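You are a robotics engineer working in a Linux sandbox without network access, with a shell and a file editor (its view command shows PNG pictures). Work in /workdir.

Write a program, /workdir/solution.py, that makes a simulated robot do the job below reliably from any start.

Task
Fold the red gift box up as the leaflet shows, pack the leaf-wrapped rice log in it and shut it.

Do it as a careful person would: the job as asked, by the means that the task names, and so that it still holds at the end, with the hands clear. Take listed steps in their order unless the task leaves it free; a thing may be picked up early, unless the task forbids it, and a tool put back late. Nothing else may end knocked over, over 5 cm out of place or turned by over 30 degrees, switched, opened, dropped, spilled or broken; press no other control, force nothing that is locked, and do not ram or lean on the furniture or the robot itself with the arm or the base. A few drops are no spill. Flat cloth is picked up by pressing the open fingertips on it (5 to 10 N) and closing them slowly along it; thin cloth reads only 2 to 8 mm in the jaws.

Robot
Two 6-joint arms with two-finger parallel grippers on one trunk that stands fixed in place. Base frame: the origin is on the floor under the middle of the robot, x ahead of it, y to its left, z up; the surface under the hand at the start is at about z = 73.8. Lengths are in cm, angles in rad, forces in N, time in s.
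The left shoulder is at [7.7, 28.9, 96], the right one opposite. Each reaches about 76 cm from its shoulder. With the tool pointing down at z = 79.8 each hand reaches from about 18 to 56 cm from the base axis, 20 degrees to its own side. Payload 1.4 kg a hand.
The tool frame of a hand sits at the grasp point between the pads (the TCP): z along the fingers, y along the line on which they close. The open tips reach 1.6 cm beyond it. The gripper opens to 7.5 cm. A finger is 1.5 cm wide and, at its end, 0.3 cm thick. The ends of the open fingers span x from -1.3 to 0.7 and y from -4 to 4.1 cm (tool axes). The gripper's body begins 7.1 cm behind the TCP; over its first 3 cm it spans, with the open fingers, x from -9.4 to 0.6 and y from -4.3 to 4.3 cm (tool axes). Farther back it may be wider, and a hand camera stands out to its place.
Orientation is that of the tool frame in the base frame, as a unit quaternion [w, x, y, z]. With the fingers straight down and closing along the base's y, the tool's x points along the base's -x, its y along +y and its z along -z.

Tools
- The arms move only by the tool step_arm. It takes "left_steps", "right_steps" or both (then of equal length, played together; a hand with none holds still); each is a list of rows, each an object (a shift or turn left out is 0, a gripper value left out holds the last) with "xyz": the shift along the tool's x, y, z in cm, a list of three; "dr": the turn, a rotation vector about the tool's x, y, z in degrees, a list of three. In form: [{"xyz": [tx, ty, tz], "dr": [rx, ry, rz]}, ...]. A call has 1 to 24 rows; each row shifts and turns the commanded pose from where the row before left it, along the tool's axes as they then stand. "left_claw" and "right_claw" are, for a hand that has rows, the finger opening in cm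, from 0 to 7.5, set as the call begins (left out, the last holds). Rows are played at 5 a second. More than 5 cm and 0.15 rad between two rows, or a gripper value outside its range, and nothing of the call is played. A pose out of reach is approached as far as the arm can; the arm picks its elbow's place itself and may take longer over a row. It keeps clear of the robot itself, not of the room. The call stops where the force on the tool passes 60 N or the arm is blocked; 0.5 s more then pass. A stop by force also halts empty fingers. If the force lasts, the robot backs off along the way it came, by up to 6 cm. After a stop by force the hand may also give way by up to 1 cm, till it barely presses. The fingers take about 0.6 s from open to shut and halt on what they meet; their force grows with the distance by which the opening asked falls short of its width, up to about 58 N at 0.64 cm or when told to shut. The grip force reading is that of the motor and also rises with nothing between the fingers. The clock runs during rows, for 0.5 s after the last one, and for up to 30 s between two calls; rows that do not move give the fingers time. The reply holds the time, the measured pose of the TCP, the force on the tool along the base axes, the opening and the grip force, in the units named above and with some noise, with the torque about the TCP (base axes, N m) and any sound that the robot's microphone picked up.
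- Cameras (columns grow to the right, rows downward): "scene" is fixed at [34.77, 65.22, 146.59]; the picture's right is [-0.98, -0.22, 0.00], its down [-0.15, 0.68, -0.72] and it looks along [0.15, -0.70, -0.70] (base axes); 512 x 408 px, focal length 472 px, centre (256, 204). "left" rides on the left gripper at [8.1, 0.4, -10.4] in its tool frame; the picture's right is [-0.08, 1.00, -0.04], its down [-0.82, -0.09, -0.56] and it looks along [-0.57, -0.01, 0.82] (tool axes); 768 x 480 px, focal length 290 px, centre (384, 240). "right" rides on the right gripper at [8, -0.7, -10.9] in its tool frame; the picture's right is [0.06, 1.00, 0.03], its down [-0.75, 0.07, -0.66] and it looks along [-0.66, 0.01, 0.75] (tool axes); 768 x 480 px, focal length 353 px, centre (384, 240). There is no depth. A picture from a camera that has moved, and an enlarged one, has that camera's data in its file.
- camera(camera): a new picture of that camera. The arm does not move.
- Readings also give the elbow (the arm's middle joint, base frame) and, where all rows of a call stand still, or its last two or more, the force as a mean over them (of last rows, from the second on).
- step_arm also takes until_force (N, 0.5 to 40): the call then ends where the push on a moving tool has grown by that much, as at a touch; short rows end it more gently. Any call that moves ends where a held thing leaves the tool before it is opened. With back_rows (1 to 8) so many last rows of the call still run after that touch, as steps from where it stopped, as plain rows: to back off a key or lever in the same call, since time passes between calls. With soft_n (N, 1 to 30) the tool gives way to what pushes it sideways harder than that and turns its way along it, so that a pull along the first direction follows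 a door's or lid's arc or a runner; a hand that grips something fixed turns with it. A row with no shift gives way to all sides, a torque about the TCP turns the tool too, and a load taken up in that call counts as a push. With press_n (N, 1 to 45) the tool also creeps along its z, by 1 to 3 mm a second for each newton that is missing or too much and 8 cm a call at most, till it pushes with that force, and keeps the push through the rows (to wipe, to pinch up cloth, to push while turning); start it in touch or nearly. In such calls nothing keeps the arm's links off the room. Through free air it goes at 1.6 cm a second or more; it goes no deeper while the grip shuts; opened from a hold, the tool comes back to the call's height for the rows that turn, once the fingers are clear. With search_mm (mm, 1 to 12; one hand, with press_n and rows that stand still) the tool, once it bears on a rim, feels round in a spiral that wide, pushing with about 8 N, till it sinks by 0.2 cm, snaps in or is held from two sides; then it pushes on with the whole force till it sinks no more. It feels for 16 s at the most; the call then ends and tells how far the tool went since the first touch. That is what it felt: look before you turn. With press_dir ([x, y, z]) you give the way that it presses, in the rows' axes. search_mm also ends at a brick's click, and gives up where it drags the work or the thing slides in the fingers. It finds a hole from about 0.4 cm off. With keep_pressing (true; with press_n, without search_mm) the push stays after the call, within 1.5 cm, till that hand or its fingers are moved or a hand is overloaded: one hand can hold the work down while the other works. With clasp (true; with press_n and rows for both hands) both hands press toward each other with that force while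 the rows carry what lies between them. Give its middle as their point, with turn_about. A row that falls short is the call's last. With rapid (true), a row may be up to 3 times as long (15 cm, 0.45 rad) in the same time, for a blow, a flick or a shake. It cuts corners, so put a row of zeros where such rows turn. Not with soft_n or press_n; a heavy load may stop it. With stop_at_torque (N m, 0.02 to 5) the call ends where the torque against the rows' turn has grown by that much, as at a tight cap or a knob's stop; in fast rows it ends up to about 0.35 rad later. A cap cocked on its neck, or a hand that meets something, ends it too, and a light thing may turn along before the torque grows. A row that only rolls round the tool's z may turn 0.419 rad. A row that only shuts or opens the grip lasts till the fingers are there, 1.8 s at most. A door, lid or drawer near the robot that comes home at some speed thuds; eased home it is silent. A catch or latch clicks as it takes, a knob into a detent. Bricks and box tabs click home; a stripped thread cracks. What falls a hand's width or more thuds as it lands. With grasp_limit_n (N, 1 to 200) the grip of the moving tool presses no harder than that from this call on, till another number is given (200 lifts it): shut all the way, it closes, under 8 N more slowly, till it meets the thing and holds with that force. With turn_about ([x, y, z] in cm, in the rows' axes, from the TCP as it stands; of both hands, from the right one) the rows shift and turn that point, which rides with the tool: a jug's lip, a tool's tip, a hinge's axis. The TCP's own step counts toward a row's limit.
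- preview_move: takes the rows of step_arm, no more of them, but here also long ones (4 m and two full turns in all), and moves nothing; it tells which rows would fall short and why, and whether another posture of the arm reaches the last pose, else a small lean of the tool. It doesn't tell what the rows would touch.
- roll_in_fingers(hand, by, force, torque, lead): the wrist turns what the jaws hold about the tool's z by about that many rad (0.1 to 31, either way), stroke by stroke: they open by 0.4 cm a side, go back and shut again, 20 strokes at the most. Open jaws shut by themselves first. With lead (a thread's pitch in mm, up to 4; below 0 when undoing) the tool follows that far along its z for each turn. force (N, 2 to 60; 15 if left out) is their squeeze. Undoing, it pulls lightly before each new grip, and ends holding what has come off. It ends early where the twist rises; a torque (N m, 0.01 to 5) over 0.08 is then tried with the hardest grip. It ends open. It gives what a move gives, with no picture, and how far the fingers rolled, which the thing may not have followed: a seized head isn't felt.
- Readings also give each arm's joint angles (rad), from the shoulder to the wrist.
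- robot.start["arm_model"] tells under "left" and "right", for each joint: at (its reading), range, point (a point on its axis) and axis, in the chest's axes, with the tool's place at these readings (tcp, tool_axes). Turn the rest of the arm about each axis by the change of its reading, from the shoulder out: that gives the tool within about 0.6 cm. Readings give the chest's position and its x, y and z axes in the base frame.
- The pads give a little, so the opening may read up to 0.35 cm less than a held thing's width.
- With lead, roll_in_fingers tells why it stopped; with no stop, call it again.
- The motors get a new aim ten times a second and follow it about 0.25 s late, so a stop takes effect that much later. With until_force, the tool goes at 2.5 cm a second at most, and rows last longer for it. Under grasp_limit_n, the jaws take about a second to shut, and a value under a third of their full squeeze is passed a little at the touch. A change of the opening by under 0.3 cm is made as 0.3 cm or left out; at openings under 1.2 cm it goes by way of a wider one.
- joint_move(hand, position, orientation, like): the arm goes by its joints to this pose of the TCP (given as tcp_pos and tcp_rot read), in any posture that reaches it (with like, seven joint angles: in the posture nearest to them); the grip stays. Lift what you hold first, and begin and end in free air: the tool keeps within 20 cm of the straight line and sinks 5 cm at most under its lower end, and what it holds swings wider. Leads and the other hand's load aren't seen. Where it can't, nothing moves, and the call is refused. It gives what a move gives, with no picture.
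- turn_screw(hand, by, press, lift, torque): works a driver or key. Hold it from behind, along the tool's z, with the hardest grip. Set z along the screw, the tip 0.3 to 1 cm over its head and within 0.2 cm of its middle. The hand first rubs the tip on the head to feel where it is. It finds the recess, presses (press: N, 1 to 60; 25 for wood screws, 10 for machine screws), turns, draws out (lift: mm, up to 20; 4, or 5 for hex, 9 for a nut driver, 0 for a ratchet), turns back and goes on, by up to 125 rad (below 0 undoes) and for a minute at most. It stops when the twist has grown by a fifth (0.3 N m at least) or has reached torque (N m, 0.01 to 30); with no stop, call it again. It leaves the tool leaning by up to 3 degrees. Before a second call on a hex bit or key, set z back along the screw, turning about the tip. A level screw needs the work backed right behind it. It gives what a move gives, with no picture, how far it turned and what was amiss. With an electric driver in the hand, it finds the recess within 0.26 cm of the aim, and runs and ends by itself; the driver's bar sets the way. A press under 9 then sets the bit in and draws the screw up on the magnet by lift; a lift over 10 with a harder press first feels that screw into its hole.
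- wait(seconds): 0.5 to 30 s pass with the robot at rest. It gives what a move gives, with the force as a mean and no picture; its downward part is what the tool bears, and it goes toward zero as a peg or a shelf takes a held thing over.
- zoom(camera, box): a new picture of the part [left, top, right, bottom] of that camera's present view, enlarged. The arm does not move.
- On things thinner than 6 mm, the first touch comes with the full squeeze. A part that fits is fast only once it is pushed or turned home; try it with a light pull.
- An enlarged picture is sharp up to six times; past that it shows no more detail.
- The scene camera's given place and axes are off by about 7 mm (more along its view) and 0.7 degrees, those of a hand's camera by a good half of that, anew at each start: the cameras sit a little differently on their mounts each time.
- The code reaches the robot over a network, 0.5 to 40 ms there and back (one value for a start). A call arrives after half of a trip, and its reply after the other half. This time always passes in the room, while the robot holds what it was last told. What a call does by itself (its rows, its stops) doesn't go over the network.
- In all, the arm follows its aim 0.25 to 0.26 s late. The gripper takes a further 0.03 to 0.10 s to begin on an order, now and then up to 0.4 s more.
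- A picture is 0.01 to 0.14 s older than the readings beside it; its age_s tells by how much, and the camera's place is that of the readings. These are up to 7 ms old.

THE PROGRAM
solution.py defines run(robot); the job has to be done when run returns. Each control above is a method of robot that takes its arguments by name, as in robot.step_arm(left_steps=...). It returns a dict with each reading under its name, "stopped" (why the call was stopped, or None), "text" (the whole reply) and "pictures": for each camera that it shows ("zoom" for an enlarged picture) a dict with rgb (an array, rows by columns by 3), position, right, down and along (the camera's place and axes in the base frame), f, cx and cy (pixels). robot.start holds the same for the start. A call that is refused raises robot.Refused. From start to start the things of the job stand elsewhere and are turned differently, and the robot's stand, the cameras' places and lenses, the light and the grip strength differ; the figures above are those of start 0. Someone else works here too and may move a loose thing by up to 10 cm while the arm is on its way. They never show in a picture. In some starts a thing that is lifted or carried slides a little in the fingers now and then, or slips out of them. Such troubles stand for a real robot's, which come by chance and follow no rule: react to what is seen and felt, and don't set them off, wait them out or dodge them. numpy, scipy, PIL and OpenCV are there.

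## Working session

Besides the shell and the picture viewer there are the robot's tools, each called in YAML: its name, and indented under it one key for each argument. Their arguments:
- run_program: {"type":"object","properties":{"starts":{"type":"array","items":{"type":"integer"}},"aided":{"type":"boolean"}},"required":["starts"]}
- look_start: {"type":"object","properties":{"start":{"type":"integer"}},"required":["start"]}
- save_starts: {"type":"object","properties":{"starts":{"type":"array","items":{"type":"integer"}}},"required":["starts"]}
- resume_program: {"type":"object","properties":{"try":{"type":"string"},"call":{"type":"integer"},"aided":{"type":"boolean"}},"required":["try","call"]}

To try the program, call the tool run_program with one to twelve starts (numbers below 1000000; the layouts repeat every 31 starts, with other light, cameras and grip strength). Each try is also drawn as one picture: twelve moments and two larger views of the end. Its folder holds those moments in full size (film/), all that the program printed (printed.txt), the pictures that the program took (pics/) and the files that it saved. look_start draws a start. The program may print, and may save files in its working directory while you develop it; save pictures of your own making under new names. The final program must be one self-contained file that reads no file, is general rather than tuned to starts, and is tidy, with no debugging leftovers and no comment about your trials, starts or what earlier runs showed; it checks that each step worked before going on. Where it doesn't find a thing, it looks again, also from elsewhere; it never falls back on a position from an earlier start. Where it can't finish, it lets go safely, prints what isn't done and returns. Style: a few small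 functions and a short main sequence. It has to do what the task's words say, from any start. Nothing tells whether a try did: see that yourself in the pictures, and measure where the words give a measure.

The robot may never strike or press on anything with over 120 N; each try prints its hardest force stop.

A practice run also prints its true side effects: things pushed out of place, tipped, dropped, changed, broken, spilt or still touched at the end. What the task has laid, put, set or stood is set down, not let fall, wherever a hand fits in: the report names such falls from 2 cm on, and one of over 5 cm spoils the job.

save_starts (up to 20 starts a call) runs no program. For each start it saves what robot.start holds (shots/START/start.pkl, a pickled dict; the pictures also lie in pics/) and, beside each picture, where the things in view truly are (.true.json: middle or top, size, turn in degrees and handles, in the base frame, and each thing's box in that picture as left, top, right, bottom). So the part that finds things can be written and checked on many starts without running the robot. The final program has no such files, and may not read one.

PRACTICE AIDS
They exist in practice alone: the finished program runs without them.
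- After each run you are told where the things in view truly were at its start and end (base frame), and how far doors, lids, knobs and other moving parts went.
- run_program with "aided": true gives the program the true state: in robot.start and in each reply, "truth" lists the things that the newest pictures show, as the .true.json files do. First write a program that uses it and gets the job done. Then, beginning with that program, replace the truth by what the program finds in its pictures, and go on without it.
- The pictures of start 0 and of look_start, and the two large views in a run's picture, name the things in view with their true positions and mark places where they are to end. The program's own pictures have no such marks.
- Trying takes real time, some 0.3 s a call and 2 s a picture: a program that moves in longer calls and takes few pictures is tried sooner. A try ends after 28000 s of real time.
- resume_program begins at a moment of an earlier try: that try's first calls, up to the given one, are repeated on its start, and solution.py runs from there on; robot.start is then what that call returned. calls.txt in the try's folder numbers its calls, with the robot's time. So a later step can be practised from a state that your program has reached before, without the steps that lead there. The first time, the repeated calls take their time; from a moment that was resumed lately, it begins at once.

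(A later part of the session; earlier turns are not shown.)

```bash
cd /workdir && cat dev/e_moves.py && cat dev/f_fold.py
```

```text
# ------------------------------------------------------------ moving things

def posture(arm, p, R, margin=0.06):
    """Motor angles for a fingertip pose, tried from several rolls of the wrist, or None."""
    for roll in (0, 1.4, -1.4):
        q = arm.reach(p, R, vec(0.5 * arm.side, 0.6, 1.7, 0.6, 1.57, roll), margin)
        if q is not None:
            return q
    return None


def clearance(rig, arm, postures):
    """For each posture, the least gap to the other arm, the things, the table and the robot's stand."""
    other = rig.arms[arm is rig.left]
    fixed = np.concatenate([other.bulk(other.q)] + list(rig.things.values()))
    gaps = []
    for balls in map(arm.bulk, postures):
        x, y, z, r = balls.T
        room = np.min([z, np.maximum(x - 17, z - 12), np.maximum(y + 29, z - 7)], axis=0)
        gaps.append((np.minimum(room, (cdist(balls[:, :3], fixed[:, :3]) - fixed[:, 3]).min(1)) - r).min())
    return np.array(gaps)


def home(arm):
    return vec(26, 27 * arm.side, 21), attitude(128 * arm.side, 26, -52 * arm.side)


def travel(rig, arm, goal, claw=None, rest=0):
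    """Swing an arm to a posture by the shortest of a few ways that keeps clear of everything."""
    stops = [np.clip(q - [turn, lift, 0, -lift, 0, 0], *(arm.limits + [0.05, -0.05]).T)
             for q in (arm.aim, goal) for turn, lift in ((0, 0.25), (0, 0.55), (-0.35 * arm.side, 0.2))]
    stops.insert(3, posture(arm, *home(arm)))
    ways = [np.array([arm.aim, *via, goal]) for count in range(4) for via in itertools.combinations(stops, count)]
    enough, best = min(1.5, *clearance(rig, arm, ways[0])) - 0.3, (-np.inf, None)
    for way in sorted(ways, key=lambda way: np.linalg.norm(np.diff(way, axis=0), axis=1).sum()):
        gap = clearance(rig, arm, np.linspace(way[:-1], way[1:], 12).reshape(-1, 6)).min()
        best = max(best, (gap, way), key=lambda found: found[0])
        if gap > enough:
            break
    track = [q for start, end in zip(best[1], best[1][1:]) for q in arm.swing(start, end)]
    if not rig.play({arm: track + [goal] * rest}, {arm: claw}):
        raise Trouble(f"the {arm.name} arm was stopped on its way")


def fly(rig, arm, pose, claw=None, rest=0):
    goal = posture(arm, *pose, 0.0)
    if goal is None:
        raise Trouble(f"the {arm.name} hand cannot reach {np.round(pose[0], 1)}")
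    travel(rig, arm, goal, claw, rest)


def stand_by(rig, *arms):
    """Hands up and aside, their cameras on the work."""
    for arm in arms or rig.arms:
        if np.linalg.norm(arm.tip()[0] - home(arm)[0]) > 2:
            fly(rig, arm, home(arm), rest=2)


def pictures(rig, box):
    stand_by(rig)
    return [rig.look(rig.left), rig.look(rig.right), rig.overview(box.edges())]


def lowest(p, R, opening):
    """Height of the hand's lowest corner."""
    corners = [(x, side * y, -back) for side in (1, -1) for x, y, back in (
        (0.6, opening / 2 + 0.2, 0), (-0.5, opening / 2 + 0.2, 0), (-10, 5, 7), (10.5, 2.5, 9.5), (-8, 3, 20))]
    return (p + np.array(corners) @ R.T)[:, 2].min()


def log_grip(log, pitch, tilt, flip):
    axis = np.degrees(log[2])
    R = rot(heading(axis) * np.radians(tilt)) @ attitude(axis + flip, pitch, axis)
    p = laid(log, (0, 0, LOG_RADIUS)) + 1.3 * R[:, 2]
    return p - R[:, 2] * max(0.5 - lowest(p, R, 6.0), 0) / -R[2, 2], R


def plan_carry(arm, log, goals, tilts):
    """The most upright grip that reaches both the log and one of the goals."""
    ways = itertools.product(range(-60, 61, 10), range(-30, 31, 10), (0, 180))
    for pitch, tilt, flip in sorted(ways, key=lambda way: abs(way[0]) + 1.6 * abs(way[1])):
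        grips = []
        for options in ([(log, tilt)], [(goal + [0, 0, turn], end) for goal in goals for turn in (0, np.pi)
                                        for end in tilts if abs(end - tilt) <= 20]):
            for place, roll in options:
                p, R = log_grip(place, pitch, roll, flip)
                if p[2] < 2.3 and all(posture(arm, p + lift * UP, R) is not None for lift in (0, 8)):
                    grips.append((p, R))
                    break
            else:
                break
        if len(grips) == 2:
            return grips
    return None


def spot_log(rig):
    """The log's place, from wherever it shows best."""
    for attempt in range(2):
        views = [rig.overview()] + [rig.look(arm) for arm in rig.arms if attempt]
        place, shown = max(filter(None, map(find_log, views)), key=lambda found: found[1], default=(None, 0))
        if shown > (0.4 if attempt else 0.8):
            return place
        stand_by(rig)
    raise Trouble("the log is not in sight")


def pick_log(rig, goals, tilts):
    """Take hold of the log softly. Returns the arm, and its pose for putting the log down at a goal."""
    log = spot_log(rig)
    for _ in range(6):
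        plans = ((arm, plan_carry(arm, log, goals, tilts)) for arm in (rig.right, rig.left))
        arm, grips = next((plan for plan in plans if plan[1]), (None, None))
        if not grips:
            raise Trouble("the log is out of reach")
        p, R = grips[0]
        fly(rig, arm, (p + 8 * UP, R), 7.5, rest=2)
        seen = find_log(rig.look(arm))
        before, log = log, seen[0] if seen and seen[1] > 0.7 else spot_log(rig)
        if np.linalg.norm(log[:2] - before[:2]) < 1.0 and abs(np.sin(log[2] - before[2])) < 0.12:
            p = p + np.r_[log[:2] - before[:2], 0]
            fly(rig, arm, (p + 8 * UP, R))
            rig.move(arm, [(p, R)], 1.5, rest=1)
            rig.grip(arm, 0, grasp_limit_n=4.5)
            if 3.5 < arm.opening < 5.4:
                return arm, grips[1]
            let_go(rig, arm, 7.5)
            log = spot_log(rig)
    raise Trouble("the log could not be gripped")


def let_go(rig, arm, opening):
    rig.grip(arm, opening, grasp_limit_n=200)
    rig.move(arm, [(arm.tip(arm.aim)[0] + 8 * UP, None)], 1.5)
    stand_by(rig, arm)


def put_log_aside(rig, spot):
    for _ in range(4):
        if np.linalg.norm(spot_log(rig)[:2] - spot[:2]) < 2.5:
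            return
        arm, (p, R) = pick_log(rig, [spot + [0, 0, turn] for turn in (0, 0.25, -0.25)], (0, 10, -10, 20, -20))
        rig.move(arm, [(arm.tip(arm.aim)[0] + 1.8 * UP, None), (p + 1.8 * UP, R), (p, R)], 1.2, rest=1)
        let_go(rig, arm, 6.5)
    raise Trouble("the log could not be put aside")


def spoke(box, centre, way):
    """The farthest point of the blank in a direction that a fingertip can safely press."""
    outline = laid(box.place, mirrored(OUTLINE) @ np.eye(2, 3))[:, :2].astype(np.float32)
    return next(far * way for far in range(14, 0, -1) if cv2.pointPolygonTest(outline, tuple((centre + far * way)[:2]), True) > 2.2)


def drag(rig, box, goal):
    """Slide the flat blank one stroke toward a place, under one fingertip, or under two to turn it."""
    start, end = box.at(3, 0), laid(goal, (3, 0, 0))
    both = np.linalg.norm(end - start) < 6
    turn = np.clip((goal[2] - box.place[2] + np.pi) % (2 * np.pi) - np.pi, -1.0, 1.0) * both
    spokes = ({arm: spoke(box, start, heading(90 * arm.side - np.degrees(turn) / 2)) for arm in rig.arms} if both
              else {rig.left if start[1] > 0 else rig.right: 0 * UP})
    axes = {arm: attitude(145 * arm.side, 28, -45 * arm.side) for arm in spokes}
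    lead = dict.fromkeys(spokes, -1.1 * UP)

    def target(arm, share):
        return start + (end - start) * share + rot(UP * turn * share) @ spokes[arm]

    for arm in spokes:
        fly(rig, arm, (target(arm, 0) + 5 * UP, axes[arm]), claw=0)
    for share in [*np.linspace(0, 1, 2 + int(np.linalg.norm(end - start) / 3 + 5 * abs(turn))), 1, 1]:
        rig.play({arm: rig.track(arm, [(target(arm, share) + lead[arm], axes[arm])], 1.5) for arm in spokes})
        for arm in spokes:
            lead[arm] = np.clip(lead[arm] + (target(arm, share) - arm.tip()[0]) * [0.8, 0.8, 0], -4.5, 4.5)
    rig.play({arm: rig.track(arm, [(arm.tip()[0] + lift * UP, None) for lift in (-0.8, 1, 6)], 1.5) for arm in spokes})


def bring_blank(rig, box, goal):
    for _ in range(12):
        if np.linalg.norm(box.place[:2] - goal[:2]) < 1.8 and np.cos(box.place[2] - goal[2]) > np.cos(0.08):
            return box
        drag(rig, box, goal)
        stand_by(rig)
        views = [rig.look(rig.left), rig.look(rig.right), rig.overview()]
        box = fit_box(Box(search_blank(*views)[0]), views, [], (12, 6, 3))
        say(rig,'drag '+pl(box))
    raise Trouble("the flat box could not be slid into reach")

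# ------------------------------------------------------------------ folding

def hold_down(rig, arm, p, R, opening=0):
    fly(rig, arm, (p + 9 * UP, R), opening)
    rig.move(arm, [(p + UP, R), (p, R), arm.pressing(p, R, -8 * UP)], 1.5)


def back_off(rig, arm, far=8.0):
    p, R = arm.tip(arm.aim)
    rig.move(arm, [(arm.tip()[0] + UP, R), (arm.tip()[0] + UP - far * R[:, 2], R)], 1.5)


def by_finger(point, R, opening, way):
    """The hand's pose that puts at `point` the fingertip which lies toward `way`."""
    return point - R[:, 1] * np.sign(R[:, 1] @ way) * opening / 2, R


def pry(rig, arm, box, name, along, camera, bend, hold=0, most=58):
    """Bend a flap up from a panel that lies flat: one fingertip presses behind the crease,
    the other squeezes the flap, and the hand tips over."""
    _, crease, way, corners = PANELS[name]
    outward, angle = np.degrees(np.arctan2(way[1], way[0])), box.slope(name)
    out, crease = heading(box.heading + outward), box.at(*crease + along * np.cross(UP, way))
    span = ((corners - PANELS[name][1]) @ way).max() * np.cos(np.radians(angle))
    opening = 7.5 if angle > 60 else min(span + 1.6, 7.5)

    def axes(lean):
        return box.hand(camera, lean, outward)

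    def tip_over(leans, press):
        rig.move(arm, [arm.pressing(*by_finger(pivot, axes(lean), arm.opening, -out), -press * UP, pivot) for lean in leans]); tell()

    def tell(): print('|%.2f %.2f t%.1f'%(arm.opening,((arm.tip()[0]-crease)@out-arm.opening/2*abs(arm.tip()[1][:,1]@out)),np.degrees(np.arcsin(arm.tip()[1][:,2]@out))),'F%.0f g%.0f'%(arm.force[2],rig.reply[arm.name+'_grip_force']),end=' ')
    p = crease + (0 if angle > 60 else span + 0.5 - opening / 2) * out
    fly(rig, arm, (p + 7.5 * UP, axes(4)), opening)
    rig.move(arm, [(p + 0.6 * UP, axes(-2)), arm.pressing(p, axes(-2), -4 * UP)], 1.0)
    rig.grip(arm, 0, grasp_limit_n=4)
    pivot = (arm.tip()[0] - out * arm.opening / 2) * [1, 1, 0]
    print('   pry',name,round(angle),round(bend),end=' '); tell()
    if arm.opening < 1:
        rig.grip(arm, 0, grasp_limit_n=15)
        top = min(bend - 90, 61)
        tip_over(np.linspace(0, top, 10), 1)
        rig.grip(arm, None, 5 * hold + 1)
        tip_over(np.linspace(top, -5, 10), 1)
    else:
        top = np.clip(bend - angle - 6, 15, most)
        tip_over(np.r_[-2:6:0.7, 8:15:3], 10)
        tip_over(np.r_[18:top:4, top], 10)
        rig.grip(arm, None, 5 * hold + 1)
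        tip_over(np.r_[top:top / 2:-6], 3)
    rig.grip(arm, min(arm.opening + 2, 7.5), grasp_limit_n=200)
    rig.move(arm, [(arm.tip()[0] + 7.5 * UP, None)]); print()


def lift_off(rig, arm, far=8.0):
    p, R = arm.tip()
    rig.move(arm, [(p, R), (p + far * UP, R)], 1.5)


def on_lid(box, wall, slope, far, radius=5.71):
    """The left hand's pose `far` up a lid of some slope, when the back wall stands at an angle."""
    (u, z, _), R = radius * heading(wall), box.hand(90, 90 - slope, 180)
    return box.at(5.09 + u, 1.5, z + CARD / 2) - far * R[:, 2], R


def lift_lid(rig, box):
    """Pinch the tuck flap and draw it up, taut, until the jaws can slide down over the lid."""
    arm, edge = rig.left, 15.67 + 5.22 * np.cos(np.radians(box.angles["tuck"]))
    before, under = (by_finger(*on_lid(box, 0.3, 33, 0, radius), 2.6, -UP) for radius in (edge + 2, edge - 1.7))
    fly(rig, arm, (before[0] + 7 * UP, before[1]), 2.6)
    rig.move(arm, [before, under], 1.2, rest=1)
    rig.move(arm, [on_lid(box, 0, 33, 3.5, 15.67)], claw=0, grasp_limit_n=20)
    way = [on_lid(box, angle, 33 + 0.7 * angle, 3.5, 15.67 + angle / 130) for angle in range(10, 81, 10)]
    rig.move(arm, way, 1.5, rest=15); shot(rig,box,'up',arm,(8,0))
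    rig.move(arm, way[:2:-1], 1.5)
    rig.grip(arm, 4.5, grasp_limit_n=200); shot(rig,box,'off',arm,(8,0))


def bend_back_wall(rig, box, wall, slope, bend, hold):
    """Clamp the lid, press the back wall on its crease with it and swing it in past upright."""
    arm, along, push = rig.left, heading(box.heading), 3.0
    rig.move(arm, [on_lid(box, wall, slope, 13), on_lid(box, wall, slope, 8)], 1.5, rest=1)
    rig.grip(arm, 0, grasp_limit_n=25)
    far = (on_lid(box, wall, slope, 0)[0] - arm.tip()[0]) @ arm.tip()[1][:, 2]
    for angle in [*range(int(wall) + 15, 100, 15), 110, 113, 125, (125 + bend) / 2, bend, bend]:
        radial, tangent = (along * u + UP * z for u, z, _ in (heading(angle), heading(angle + 90)))
        p, R = on_lid(box, angle, np.interp(angle, [wall, 110, 150], [slope, 70, 88]), far)
        press = np.interp(angle, [70, 100, 125, 145], [0, 5, 4, 1])
        rig.move(arm, [arm.pressing(p, R, push * tangent - press * radial, p + far * R[:, 2])], 1.0)
        if angle == 113:
            rig.move(rig.right, [(box.at(0.5, 2.5, 2), None), (box.at(-1, 2.5, 7), None)], 1.5)
            stand_by(rig, rig.right)
        hinge = arm.tip()[0] + far * arm.tip()[1][:, 2] - box.at(5.09, 0, CARD / 2)
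        if angle > 120:
            slid = hinge @ along + np.sqrt(max(5.65 ** 2 - hinge[2] ** 2, 1))
            box, hinge = box.changed(slid * along), hinge - slid * along
        push = np.clip(push - 1.2 * hinge @ tangent, 0, 7)
        if angle>112: shot(rig,box,'%d push %.1f far %.2f a %.0f %s'%(angle,push,far,np.degrees(np.arctan2(hinge[2],hinge@along)),box.place),None,(8,0))
    rig.grip(arm, None, 5 * hold + 1)
    rig.move(arm, [on_lid(box, *pose, far + 0.6) for pose in np.linspace((bend, 88), (90, 106), 6)], 1.2, rest=8)
    rig.move(arm, [on_lid(box, 90, 88, far + 0.6)])
    rig.grip(arm, 4.5, grasp_limit_n=200)
    rig.move(arm, [on_lid(box, 90, 88, 11), on_lid(box, 90, 90, 16.5)])


def turn_box(rig, box, goal):
    """Take the box by its front wall and slide it round to a place."""
    def held(place):
        return Box(place).at(-5.2, 4, 3), Box(place).hand(90, slant=12)

    (p, R), arm = held(box.place), rig.left
    fly(rig, arm, (p + 6 * UP, R), 4)
    rig.move(arm, [(p, R)], 1.5, rest=1)
    rig.grip(arm, 0, grasp_limit_n=25)
    rig.move(arm, [held(place) for place in np.linspace(box.place, goal, 15)], 1.0, rest=2)
    rig.grip(arm, 3, grasp_limit_n=200)
    lift_off(rig, arm, 6)


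def fold_ear(rig, arm, box, wall, bend):
    """Sweep an ear in with the shut fingertips, low down, while the other hand holds the box."""
    side, end = arm.side, -1 if wall == "front" else 1
    crease = end * (5.09 + 1.3 / np.tan(np.radians(box.angles[wall])))

    def pose(angle, aside=0.0):
        out, inward, _ = 3.4 * heading(angle)
        yaw = np.interp(angle, [30, 120, 160], [25, 5, -12] if wall == "front" else [0, 28, 50])
        return (box.at(crease - end * inward, side * (8.85 + out + aside), 1.3 + 0.7 * aside),
                box.hand(180 + side * yaw, 55, side * (yaw - 90)))

    first = box.angles[f"{arm.name} {wall} ear"] - 32
    fly(rig, arm, pose(first, 5), 0)
    rig.move(arm, [pose(angle) for angle in np.linspace(first, bend, 10)], 1.0, rest=18); own(rig,arm,'ear')
    rig.move(arm, [pose(115), pose(90), pose(80, 7)], 1.5)


def hold_ear(rig, arm, box, wall):
    """Pinch an ear and tip it down onto the base, which stands its wall upright."""
    end, upright = (-1, 0) if wall == "front" else (1, 24)

    def pose(angle):
        u, z, _ = 2.6 * heading(angle) + 2.8 * heading(angle + 90)
        return box.at(end * (5.09 + u), 8.9 * arm.side, z), box.hand(180, slant=upright + end * (angle - 90))

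    p, R = pose(box.angles[wall])
    fly(rig, arm, (p + 6 * UP, R), 5)
    rig.move(arm, [(p, R)], 1.5, rest=1)
    rig.grip(arm, 0, grasp_limit_n=15)
    rig.move(arm, [pose(93), arm.pressing(*pose(93), -4 * UP)], 0.7); own(rig,arm,'pressed')


def roll_side(rig, arm, box):
    """Scoop a side up, tip its inner wall over the ears with the jaws open and squeeze it home."""
    side, holder = arm.side, rig.arms[arm is rig.left]
    inward = heading(box.heading - 90 * side)
    edge = 15.27 + 5.53 * np.cos(np.radians(box.slope(arm.name + " inner")))

    def pose(v, z, lean, opening):
        return by_finger(box.at(-0.7, side * v, z), box.hand(180, lean, -90 * side, 14), opening, inward)

    fly(rig, arm, pose(edge + 1.2, 5, 57, 0), 0)
    scoop = [(edge + 1.2, 0.1), (edge - 1.8, 0), (edge - 2, 2.5), (18, 5), (16.3, 7.2)]
    rig.move(arm, [pose(v, z, 57, 0) for v, z in scoop], 1.0); own(rig,arm,'up',holder)
    for step in ((14.4, 8.5, 55, 0), (12.4, 9.3, 55, 3), (10.4, 9.8, 55, 5.6), (8.4, 10, 55, 5.6), (6.2, 9.4, 52, 5.6), (4.8, 8, 39, 5.6), (4.2, 5.8, 14, 5.2),
                 (4.6, 4.2, 4, 4.7), (5.5, 2.5, 2, 3.8), (6.4, 1.2, 0, 2.9), (7.4, 1.5, 0, 1.8)):
        rig.move(arm, [pose(*step)], 1.0, claw=step[3])
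        if step[1]<6: own(rig,arm,str(step[:2]),holder)
    rig.move(arm, [pose(8.5, 1.6, 0, 0.7)], 0.4, claw=0, grasp_limit_n=30, rest=3); own(rig,arm,'shut %.2f'%arm.opening,holder)
    rig.move(arm, [arm.pressing(*pose(8.5, 1, 0, 0.7), -12 * UP)], 0.4, claw=0, grasp_limit_n=4, rest=3); own(rig,arm,'slide %.2f'%arm.opening,holder)
    rig.move(arm, [pose(4.8, 2.5, 5, 7.5)], claw=7.5, grasp_limit_n=200); own(rig,arm,'open %.2f'%arm.opening,holder)
    lift_off(rig, arm)
```

```bash
cd /workdir && cat dev/b_flat.py && cat dev/d_things.py && cat dev/main_to_B.txt && cat mk.sh && cat tools/fake.py && cat tools/show.sh && ls tools runs | head -100
```

```text
# ---------------------------------------------------------- the flat blank

# Half of the blank's outline (cm): u runs from the front wall to the lid, v to the left.
OUTLINE = [(-9.7, 0), (-10.0, 0.75), (-10.78, 1.1), (-10.78, 8.85), (-10.66, 8.85), (-10.5, 11.05), (-9.05, 13.52),
           (-5.7, 13.52), (-5.2, 13.52), (-5.2, 14.78), (-4.9, 14.78), (-4.6, 20.8), (4.6, 20.8), (4.9, 14.78),
           (5.2, 14.78), (5.2, 13.52), (5.7, 13.52), (9.05, 13.52), (10.5, 11.05), (10.6, 9.9), (11.0, 9.6),
           (11.5, 9.9), (12.1, 10.7), (12.9, 11.5), (13.95, 12.3), (15.25, 13.13), (18.6, 13.13), (20.35, 8.27),
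           (20.76, 8.27), (20.76, 7.85), (23.75, 7.85), (24.6, 7.68), (25.3, 7.2), (25.8, 6.5), (25.98, 5.65),
           (25.98, 0)]
CARD = 0.2


def redness(colours):
    return (colours[..., 0] - colours[..., 1]) / (colours[..., 0] + colours[..., 1] + 20)


def laid(place, points):
    """Points of the blank's frame on the table; place is x, y and the lid's heading (rad)."""
    return np.asarray(points, float) @ rot(UP * place[2]).T + [place[0], place[1], 0]


def outline_samples():
    """Points along the blank's outline, with the outward direction at each."""
    points, normals = [], []
    for a, b in zip(np.array(OUTLINE), np.array(OUTLINE[1:])):
        count, (du, dv) = int(np.linalg.norm(b - a) / 0.6), unit(b - a)
        for i, side in itertools.product(range(count), (1, -1)):
            u, v = a + (b - a) * (i + 0.5) / count
            points.append((u, side * v, 0))
            normals.append((-dv, side * du, 0))
    return np.array(points), np.array(normals)


def table_map(view, height=0.0, cell=0.5):
    """The picture spread over the table, with the place of each cell."""
    x, y = np.meshgrid(np.arange(-5, 100, cell), np.arange(-55, 70, cell), indexing="ij")
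    cells = np.stack([x, y, np.full_like(x, height)], -1)
    return view.colours(view.project(cells)), cells


def card_evidence(view):
    """For each cell of the table's map: 1 where it looks like card, -1 like table, 0 like neither."""
    colours, cells = table_map(view)
    red = np.nan_to_num(redness(colours))
    coloured = np.nan_to_num(np.ptp(colours, axis=-1) / (colours.max(-1) + 10)) > 0.17
    near = coloured & (abs(cells[..., 0] - 50) < 20) & (abs(cells[..., 1] - 5) < 45)
    if near.sum() < 200:
        return 0 * red
    table, card = np.percentile(red[near], [25, 93])
    return np.clip((red - 0.4 * table - 0.6 * card) * 5 / (card - table + 1e-3), -1, 1) * coloured


def search_blank(*views):
    """Place of the flat blank that best matches the pictures, and how well (0 to 1)."""
    evidence = np.clip(sum(map(card_evidence, views)), -1, 1).astype(np.float32)
    cells = table_map(views[0])[1]
    corners = np.array([(u, v, 0) for u, v in OUTLINE] + [(u, -v, 0) for u, v in OUTLINE[::-1]])
    best = np.zeros(3), 0.0
    for turn in np.radians(np.arange(0, 360, 3)):
        shape = np.zeros((121, 121), np.uint8)
        cv2.fillPoly(shape, [np.round(laid((0, 0, turn), corners)[:, 1::-1] * 2 + 60).astype(np.int32)], 1)
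        pattern = 2.0 * shape - cv2.dilate(shape, np.ones((9, 9), np.uint8))
        _, score, _, (j, i) = cv2.minMaxLoc(cv2.matchTemplate(evidence, pattern.astype(np.float32), cv2.TM_CCORR))
        if score / abs(pattern).sum() > best[1]:
            best = vec(*cells[i + 60, j + 60, :2], turn), score / abs(pattern).sum()
    return best


def trace_outline(view, place, pose_of, spread, ranges):
    """Fit the unknowns of `pose_of` (a camera pose) to the blank's edges in a picture.
    Returns them and the edges that agree: points, their pixels and the normals there."""
    points, outward = outline_samples()
    points, outward = laid(place, points), outward @ rot(UP * place[2]).T
    points[:, 2] = np.where(((view.p - points) * outward).sum(1) > 0, 0.02, CARD - 0.02)
    x = np.zeros(len(spread))
    for span in ranges:
        pose = pose_of(x)
        pixels = view.project(points, pose)
        normals = unit(view.project(points + 0.1 * np.cross(UP, outward), pose) - pixels)[:, ::-1] * [-1, 1]
        steps = np.arange(-span - 3, span + 3.1, 0.5)
        colours = view.colours(pixels[:, None] + normals[:, None] * steps[:, None])
        red = redness(colours)
        drop = np.nan_to_num(red[:, 4:-8] - red[:, 8:-4]) * (red[:, :-12] > 0.22)
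        drop *= colours[:, 12:, 0] > 0.45 * colours[:, :-12, 0]
        seen = drop.max(1) > 0.05
        found = (pixels + normals * steps[6:-6][drop.argmax(1), None])[seen]

        def misses(x):
            return np.r_[((view.project(points[seen], pose_of(x)) - found) * normals[seen]).sum(1), x / spread]

        x = least_squares(misses, x, loss="cauchy", f_scale=max(0.7, span / 6), x_scale=spread, max_nfev=20).x
    good = abs(misses(x)[:len(found)]) < 1.2
    return x, (points[seen][good], found[good], normals[seen][good])


def refine_blank(view, place, ranges=(8, 5, 3)):
    """The blank's place by its edges, and the number of edge points that agree."""
    centre = vec(place[0], place[1], 0)

    def pose_of(x):
        back = rot(-UP * x[2])
        return centre + back @ (view.p - centre - [x[0], x[1], 0]), back @ view.R

    x, edges = trace_outline(view, place, pose_of, vec(3, 3, 0.1), ranges)
    return place + x, len(edges[0])


def sight(view, place, ranges):
    """A camera's true pose by the flat blank at a known place, and the edges that gave it."""
    def pose_of(x):
        return view.p + x[:3], rot(x[3:]) @ view.R

    x, edges = trace_outline(view, place, pose_of, vec(1.5, 1.5, 1.5, 0.08, 0.08, 0.08), ranges)
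    return pose_of(x), edges


# ------------------------------------------------------------- calibration

ERROR_SPREAD = np.r_[[0.04] * 6, [2.0] * 3, [0.7] * 3, [0.006] * 3]


def find_fingertips(arm, view):
    """Corners of the two fingertips in the tool's frame, with their pixels, where they show against the card."""
    found = []
    for side in (-1, 1):
        corner = vec(0.6, side * (arm.opening / 2 + 0.12), 0)
        u, v = np.round(view.project(corner, arm.eye_in_tool(arm.errors))).astype(int) - 40
        patch = view.rgb[v:v + 80, u:u + 80].astype(np.float32)
        vivid = cv2.resize(patch[..., 0] - patch[..., 1], None, fx=4, fy=4, interpolation=cv2.INTER_CUBIC)
        if redness(patch[:4]).min() < 0.2:
            continue
        _, labels, stats, _ = cv2.connectedComponentsWithStats((vivid < 0.52 * np.median(vivid[:16])).astype(np.uint8))
        if len(stats) > 1:
            rows, columns = np.nonzero(labels == 1 + stats[1:, cv2.CC_STAT_AREA].argmax())
            top = columns[rows <= rows.min() + 6]
            if rows.min() > 16 and rows.max() == 319 and np.ptp(top) < 48:
                found.append((corner, vec(u + top.mean() / 4 - 0.375, v + rows.min() / 4 - 0.25)))
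    return found


def solve_errors(arm):
    """Joint offsets, the arm's stand and the camera's seat, from all its sightings of the blank."""
    def misses(errors):
        parts = [errors / ERROR_SPREAD]
        for view, sag, (points, pixels, normals), tips in arm.sightings:
            parts.append(((view.project(points, arm.eye(view.q, errors, sag)) - pixels) * normals).sum(1) / 3)
            parts += [(view.project(corner, arm.eye_in_tool(errors)) - pixel) * 1.5 for corner, pixel in tips]
        return np.concatenate(parts)

    fit = least_squares(misses, arm.errors, loss="soft_l1", x_scale=ERROR_SPREAD, max_nfev=25)
    arm.errors = fit.x
    for view, *_ in arm.sightings:
        view.p, view.R = arm.eye(view.q)
    return 3 * np.median(abs(fit.fun))


def viewpoints(arm, place, count):
    """Postures, as different as can be, from which the hand's camera sees the blank."""
    target, found = laid(place, (4, 0, 0)), []
    for camera, lean, toward in itertools.product(range(0, 360, 30), (12, 35), range(0, 360, 60)):
        R = attitude(camera, lean, toward)
        along = R @ [-0.52, 0, 0.85]
        p = target - 30 * along - R @ arm.eye_in_tool(arm.errors)[0]
        if along[2] < -0.65 and p[2] > 9.5 and p[0] < 54:
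            q = arm.reach(p, R, margin=0.12)
            if q is not None and 0.8 < q[2] < 2.5:
                found.append(q)
    chosen = sorted(found, key=lambda q: np.linalg.norm(q - arm.q))[:1]
    while len(chosen) < min(count, len(found)):
        chosen.append(max(found, key=lambda q: min(np.linalg.norm((q - c) * [1, 1, 1, 1, 1.5, 0.5]) for c in chosen)))
    return sorted(chosen, key=lambda q: q[5])


def park(rig, *arms):
    rig.play({arm: arm.swing(arm.aim, vec(0, -0.3, 2.05, 1.38, 1.57, 0)) for arm in arms})


def spot_blank(rig):
    """The flat blank's place by the scene camera, with the enlarged picture that gave it."""
    for _ in range(3):
        place, score = search_blank(rig.overview())
        if score > 0.35:
            view = rig.overview(laid(place, outline_samples()[0]))
            return refine_blank(view, place, (14, 8, 5, 3))[0], view
    raise Trouble("the flat box is not in sight")


def calibrate(rig):
    """Use the flat blank as a target to learn where the cameras and fingertips truly are. Returns its place."""
    park(rig, *rig.arms)
    place, view = spot_blank(rig)
    rig.scene.p, rig.scene.R = sight(view, place, (6, 4, 3))[0]
    for arm in rig.arms:
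        for _ in range(3):
            arm.sightings, miss = [], np.inf
            for q in viewpoints(arm, place, 7):
                rig.play({arm: arm.swing(arm.aim, q) + [q] * 3}, {arm: 7.5})
                view = rig.look(arm)
                edges = sight(view, place, (50, 35, 25, 16, 10, 6, 4, 3))[1]
                if len(edges[0]) > 60:
                    arm.sightings.append((view, arm.sag(view.q), edges, find_fingertips(arm, view)))
                    miss = solve_errors(arm)
            park(rig, arm)
            before, place = place, spot_blank(rig)[0]
            if len(arm.sightings) > 3 and miss < 1.2 and np.linalg.norm(laid(place, (20, 0, 0)) - laid(before, (20, 0, 0))) < 0.4:
                break
            arm.errors = np.zeros(15)
        else:
            raise Trouble(f"the {arm.name} hand could not be calibrated")
    return place

# ------------------------------------------------------ the log and the table

LOG_RADIUS, LOG_CORE = 2.25, 4.0


def yellowness(colours):
    return (colours[..., 1] - colours[..., 2]) / (colours[..., 1] + colours[..., 2] + 20)


def find_log(view):
    """The log's place (x, y, heading of its axis in rad) and the share of it that shows, or None."""
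    colours, cells = table_map(view, LOG_RADIUS)
    red, yellow = redness(colours), yellowness(colours)
    near = (abs(cells[..., 0] - 52) < 33) & (abs(cells[..., 1]) < 42)
    coloured = near & (red + yellow > 0.14)
    if coloured.sum() < 200:
        return None
    green = near & (red < min(np.percentile(red[coloured], 35) - 0.06, 0.07)) & (yellow > 0.13)
    green = cv2.morphologyEx(green.astype(np.uint8), cv2.MORPH_CLOSE, np.ones((5, 5), np.uint8))
    count, labels = cv2.connectedComponents(cv2.morphologyEx(green, cv2.MORPH_OPEN, np.ones((3, 3), np.uint8)))
    blobs = [labels == i for i in range(1, count) if 40 < (labels == i).sum() < 700]
    if not blobs:
        return None
    blob = max(blobs, key=lambda b: np.nansum(yellow[b] - 2 * red[b]))
    middle = cells[blob].mean(0)
    around = np.linalg.norm(cells - middle, axis=-1) < 12
    rays, evidence = unit(cells[around] - view.p), np.where(blob, 1.0, -1.0 * coloured)[around]

    def cover(place):
        core = laid(place, [(u, 0, LOG_RADIUS) for u in np.linspace(-LOG_CORE, LOG_CORE, 9)]) - view.p
        gap = np.sqrt(abs((core ** 2).sum(1) - (rays @ core.T) ** 2).min(1))
        return np.clip(LOG_RADIUS + 0.5 - gap, 0, 1)

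    first = max((vec(*middle[:2], turn) for turn in np.arange(0, np.pi, 0.15)), key=lambda p: cover(p) @ evidence)
    place = minimize(lambda p: -cover(p) @ evidence, first, method="Nelder-Mead",
                     options={"initial_simplex": first + np.eye(4, 3) * [1, 1, 0.15], "xatol": 0.01}).x
    return place, cover(place) @ (evidence > 0) / cover(place).sum()


def bare_table(view, box):
    """Which cells of the table's map show bare table top."""
    colours = table_map(view, cell=1.0)[0]
    points, outward = outline_samples()
    rim = view.colours(view.project(laid(box.place, points + 1.5 * outward)))
    hue, rim = (np.stack([redness(c), yellowness(c)], -1) for c in (colours, rim))
    return (abs(hue - np.median(rim[rim.sum(1) > 0.12], axis=0)) < [0.04, 0.075]).all(-1)


def find_room(views, box, log):
    """Where on the table to fold the box (x, y), and where the log is out of the way meanwhile."""
    cells = table_map(views[0], cell=1.0)[1]
    free = sum(cv2.morphologyEx(bare_table(view, box).astype(np.uint8), cv2.MORPH_OPEN, np.ones((3, 3))) * weight
               for view, weight in zip(views, [3] + [1] * len(views))) >= 3
    free = free.astype(np.uint8)
    for points in (box.edges(), laid(log, mirrored([(-8, 4), (8, 4)]) @ np.eye(2, 3))):
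        cv2.fillConvexPoly(free, cv2.convexHull(np.round((points - cells[0, 0])[:, 1::-1]).astype(np.int32)), 1)
    free = cv2.morphologyEx(free, cv2.MORPH_CLOSE, np.ones((3, 3)))
    y = np.arange(-25, 30)

    def step_at(line):
        rows = np.round(line[0] + line[1] * y - cells[0, 0, 0]).astype(int) + np.arange(-5, 5)[:, None]
        return (free[rows, y - int(cells[0, 0, 1])].mean(1) * np.sign(np.arange(-5, 5) + 0.5)).sum()

    edge, slope = max(itertools.product(range(14, 42), np.arange(-0.4, 0.41, 0.04)), key=step_at)
    centre = vec(np.clip(edge + 18, 39, 45), 3)
    clearance = cv2.distanceTransform(free, cv2.DIST_L2, 5)
    spots = [vec(*centre + (far * heading(way))[:2], np.radians(way + 90)) for far in (29, 31) for way in range(-60, -34, 5)]
    return centre, max(spots, key=lambda s: min(clearance[tuple((s[:2] - cells[0, 0, :2]).astype(int))], 9)
                       - 0.1 * np.linalg.norm(s[:2] - centre - [19, -22])), (edge, slope, free)
@guarded
def run(robot):
    rig=Rig(Spy(robot)); box=Box(calibrate(rig)); say(rig,'cal '+pl(box))
    centre,spot,(edge,slope,free)=find_room([rig.overview()]+[s[0] for a in rig.arms for s in a.sightings],box,spot_log(rig)); print(centre,spot,edge,slope)
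    cv2.imwrite('free.png',free[::-1,::-1]*255)
    for a in rig.arms: a.sightings=[]
    save(rig,'cal',box=box,centre=centre,spot=spot)
    put_log_aside(rig,spot); say(rig,'aside')
    box=bring_blank(rig,box,vec(*centre,np.radians(95)))
    save(rig,'b',box=box,centre=centre)
#!/bin/bash
# usage: mk.sh < experiment main
cd /workdir; cat dev/[a-z]_*.py dev/dbg.py > dev/all.py; cat dev/all.py - > solution.py; python3 -m py_compile solution.py
"""dry run of solution.py's motions with an ideal robot (no physics): python3 tools/fake.py"""
import sys,time,numpy as np
sys.path.insert(0,'/workdir')
import solution as S
def play(self,tracks,claws=None,**o):
    for arm,t in tracks.items():
        arm.aim=arm.q=t[-1]
        if (claws or {}).get(arm) is not None: arm.opening=claws[arm]
    return True
S.Rig.play=play
S.shot=lambda rig,box,tag,arm=None,*a,**k: print('shot',tag,'armgap %.1f'%gap(rig))
S.own=lambda rig,arm,tag,*a,**k: print('own',tag,'armgap %.1f'%gap(rig))
def gap(rig):
    a,b=[x.bulk(x.q) for x in rig.arms]; return (S.cdist(a[:,:3],b[:,:3])-a[:,3:]-b[:,3]).min()
def tsurvey(rig,box,*a,**k): S.stand_by(rig); return box
S.tsurvey=tsurvey; S.save=lambda *a,**k:None; S.say=lambda *a,**k:None
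S.Spy.take=lambda s,r:None
class R:
    start={'time':float(sys.argv[1]) if len(sys.argv)>1 else 0}; Refused=Exception
t=time.time(); S.run(R); print('cpu',time.time()-t)
#!/bin/bash
# show.sh cols scale n1 n2 ...  (indices from the end if negative) of latest run's pics
d=${D:-$(ls -dt /workdir/runs/*/ | head -1)}
python3 - "$d" "$@" <<'P'
import sys,glob,subprocess
d,cols,scale,*idx=sys.argv[1:]
f=sorted(glob.glob(d+'/pics/*.png')); f=[x for x in f if '/000_' not in x]
sel=[]
for i in idx:
    if ':' in i: sel+=f[slice(*[int(a) if a else None for a in i.split(':')])]
    else: sel.append(f[int(i)])
print(len(f),[s.split('/')[-1][:-4] for s in sel])
subprocess.run(['python3','/workdir/tools/mont.py','/tmp/m.png',cols,scale]+sel)
P
runs:
003_start4
004_start0
005_start21
006_start0
006_start17
006_start25
007_start0
008_start0
009_start0
010_start0
011_start0
012_start0
013_start0
014_start0
016_start0
017_start0
018_start0
019_start0
019_start21
019_start7
019_start9
020_start0
021_start0
022_start0
023_start0
024_start9
025_start0
026_start0
027_start0
028_start0
029_start0
030_start0
031_start0
032_start0
033_start0
034_start0
035_start0
036_start0
037_start0
038_start0
039_start0
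040_start0
041_start0
042_start0
043_start0
044_start0
045_start0
046_start0
047_start0
048_start0
049_start0
050_start0
051_start0
052_start0

tools:
data.py
fake.py
mont.py
pic.py
show.sh
```

```bash
cd /workdir && sed -n '/^def own/,$p' solution.py; cat /tmp/main.py; ls runs/052_start0; cat runs/052_start0/printed.txt; ls runs/051_start0; cat runs/051_start0/printed.txt
```

```text
def own(rig,arm,tag,cam=None):
    rig.look(cam or arm); say(rig,tag,arm)
@guarded
def run(robot):
    rig,kw=restore(robot,'051_start0/h'); box=kw['box']; L,Rt=rig.arms
    roll_side(rig,L,box)
    stand_by(rig,L); rig.grip(Rt,4,grasp_limit_n=200); lift_off(rig,Rt)
    box=tsurvey(rig,box,['left outer','left top','left inner'],'s')
    save(rig,'s',box=box,centre=kw['centre'])
@guarded
def run(robot):
    rig,kw=restore(robot,'051_start0/h'); box=kw['box']; L,Rt=rig.arms
    roll_side(rig,L,box)
    stand_by(rig,L); rig.grip(Rt,4,grasp_limit_n=200); lift_off(rig,Rt)
    box=tsurvey(rig,box,['left outer','left top','left inner'],'s')
    save(rig,'s',box=box,centre=kw['centre'])
calls.txt
film
film.png
pics
printed.txt
s.pkl
s.png
solution.py
sv392.pkl
#362 up tip [41.3  20.38  6.86] aim [41.18 20.22  7.2 ] F [ 2.  1. -1.] box [41.7, 4.7, 74.1] 2 t2 F=87 B=92 lid=-28? tuck=13? eFL=92 eFR=86 eBL=92 eBR=89 oL=30 tL=8 iL=23 iR=15
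#370 (4.2, 5.8) tip [41.44 11.01  5.24] aim [41.35 10.65  5.17] F [-8.  5.  2.] box [41.6, 4.7, 73.9] 2 t0 F=87? B=90 lid=-28? tuck=13? eFL=92 eFR=86 eBL=92 eBR=90 oL=90 tL=64 iL=32 iR=15
#372 (4.6, 4.2) tip [41.5  11.07  4.15] aim [41.34 10.87  4.03] F [-4.  3.  2.] box [41.6, 4.7, 73.9] 2 t0 F=87 B=90? lid=-28? tuck=13? eFL=92 eFR=86 eBL=92 eBR=90 oL=90 tL=87 iL=31 iR=15
#374 (5.5, 2.5) tip [41.56 11.19  2.64] aim [41.34 11.33  2.43] F [-1.  1.  2.] box [41.6, 4.7, 73.9] 2 t0 F=87 B=90 lid=-28? tuck=13? eFL=91 eFR=86 eBL=92 eBR=90 oL=90 tL=103 iL=35 iR=15
#376 (6.4, 1.2) tip [41.69 11.45  1.6 ] aim [41.33 11.78  1.2 ] F [ 1. -1.  2.] box [41.7, 4.7, 73.9] 2 t0 F=87 B=90 lid=-28? tuck=13? eFL=90 eFR=86 eBL=92 eBR=89 oL=90 tL=103 iL=50 iR=15
#378 (7.4, 1.5) tip [41.76 11.96  1.6 ] aim [41.32 12.23  1.5 ] F [ 2. -1.  1.] box [41.7, 4.5, 73.9] 2 t0 F=87 B=90 lid=-28? tuck=13? eFL=90 eFR=86 eBL=90 eBR=89 oL=89 tL=96 iL=69 iR=15
#380 shut 0.58 tip [41.65 12.48  1.64] aim [41.31 12.78  1.6 ] F [ 3. -2.  1.] box [41.6, 4.5, 73.9] 2 t0 F=87 B=90 lid=-28? tuck=13? eFL=90 eFR=86 eBL=90 eBR=89 oL=90 tL=74 iL=106 iR=15
#382 slide 0.65 tip [41.46 12.46  1.25] aim [37.82 14.27 -1.46] F [ 1. -1. 13.] box [41.6, 4.5, 73.9] 2 t0 F=87 B=89 lid=-28? tuck=13? eFL=89 eFR=86 eBL=89 eBR=89 oL=90 tL=85 iL=95 iR=15
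#384 open 7.44 tip [41.02 12.6   1.5 ] aim [41.32 12.46  2.17] F [ 0. -1. -1.] box [41.6, 4.5, 73.9] 2 t0 F=87 B=89 lid=-28? tuck=13? eFL=89 eFR=86 eBL=89 eBR=89 oL=90 tL=85 iL=94 iR=15
   !! call 387 None ["right hand out of reach, approached as far as the arm can: row 1 (row 1: the arm can't take that pose from this posture; short by 0.0 cm and 0.07 rad)"]
#392 [41.97  3.94] 1.9 box [41.8, 4.7, 73.9] 1 t0 F=87 B=89? lid=-28? tuck=13? eFL=89 eFR=86 eBL=89 eBR=75? oL=90 tL=85 iL=94 iR=15
SAVED s call 392
calls.txt
film
film.png
h.pkl
pics
printed.txt
s.pkl
s.png
solution.py
sv390.pkl
#355 0.0 got 0.6 tip [44.09 -4.9   2.15] aim [42.46 -5.93  0.66] F [-1. -1.  4.] box [41.9, 4.8, 73.9] 1 t0 F=87 B=92 lid=-28 tuck=13 eFL=92 eFR=86 eBL=92 eBR=89 iL=10? iR=15
#357 1.5 got 1.7 tip [44.2  -5.02  2.17] aim [42.56 -5.9   0.78] F [-6. -5.  4.] box [41.9, 4.8, 73.9] 1 t0 F=87 B=91 lid=-28 tuck=13 eFL=92 eFR=86 eBL=92 eBR=89 iL=10? iR=15
#359 3.0 got 3.3 tip [44.18 -5.06  2.28] aim [42.67 -5.86  0.9 ] F [-4. -2.  2.] box [41.8, 4.8, 73.9] 1 t0 F=87 B=90 lid=-28 tuck=13 eFL=92 eFR=86 eBL=92 eBR=88 iL=10? iR=15
SAVED h call 359
#362 up tip [41.28 20.35  6.89] aim [41.18 20.22  7.2 ] F [ 3.  2. -1.] box [41.7, 4.7, 74.0] 2 t2 F=87 B=91 lid=-28? tuck=13? eFL=92 eFR=86 eBL=92 eBR=89 oL=30 tL=8 iL=23 iR=15
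#370 (4.2, 5.8) tip [41.49 10.97  5.28] aim [41.35 10.65  5.17] F [ 3.  1. -0.] box [41.6, 4.7, 73.9] 2 t0 F=87? B=90 lid=-28? tuck=13? eFL=92 eFR=86 eBL=92 eBR=90 oL=90 tL=64 iL=32 iR=15
#372 (6.6, 5.4) tip [41.4  11.85  5.26] aim [41.33 11.92  5.28] F [-6.  4.  2.] box [41.6, 4.6, 73.9] 2 t0 F=87? B=90 lid=-28? tuck=13? eFL=92 eFR=86 eBL=92 eBR=90 oL=85 tL=82 iL=32 iR=15
#374 (6.8, 4) tip [41.46 11.74  4.25] aim [41.33 11.93  3.93] F [-1.  1.  3.] box [41.6, 4.6, 73.9] 2 t0 F=87? B=90 lid=-28? tuck=13? eFL=92 eFR=86 eBL=92 eBR=90 oL=90 tL=102 iL=33 iR=15
#376 (7.3, 2.8) tip [41.66 11.96  3.58] aim [41.32 12.18  2.76] F [-0.  1.  5.] box [41.6, 4.6, 73.9] 2 t0 F=87? B=90 lid=-28? tuck=13? eFL=91 eFR=86 eBL=92 eBR=90 oL=90 tL=103 iL=53 iR=15
#378 (7.8, 1) tip [41.64 12.11  3.38] aim [41.32 12.43  1.  ] F [-7.  4. 15.] box [41.6, 4.6, 73.9] 2 t0 F=87? B=90 lid=-28? tuck=13? eFL=90 eFR=86 eBL=91 eBR=90 oL=90 tL=102 iL=60 iR=15
#380 shut 1.27 tip [41.7  12.24  3.38] aim [41.31 12.83  0.8 ] F [-2.  1. 16.] box [41.6, 4.6, 73.9] 2 t0 F=87? B=90 lid=-28? tuck=13? eFL=90 eFR=86 eBL=91 eBR=90 oL=90 tL=99 iL=64 iR=15
#382 open 7.50 tip [41.53 12.41  2.45] aim [41.32 12.46  2.17] F [-2.  1.  2.] box [41.6, 4.6, 73.9] 2 t0 F=87 B=90 lid=-28? tuck=13? eFL=89 eFR=86 eBL=89 eBR=90 oL=88 tL=87 iL=46 iR=15
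   !! call 385 None ["right hand out of reach, approached as far as the arm can: row 1 (row 1: the arm can't take that pose from this posture; short by 0.0 cm and 0.07 rad)"]
#390 [41.91  3.88] 2.5 box [41.8, 4.7, 73.9] 2 t0 F=87 B=80? lid=-28? tuck=13? eFL=88 eFR=86 eBL=89 eBR=75? oL=51 tL=56 iL=32 iR=15
SAVED s call 390
```

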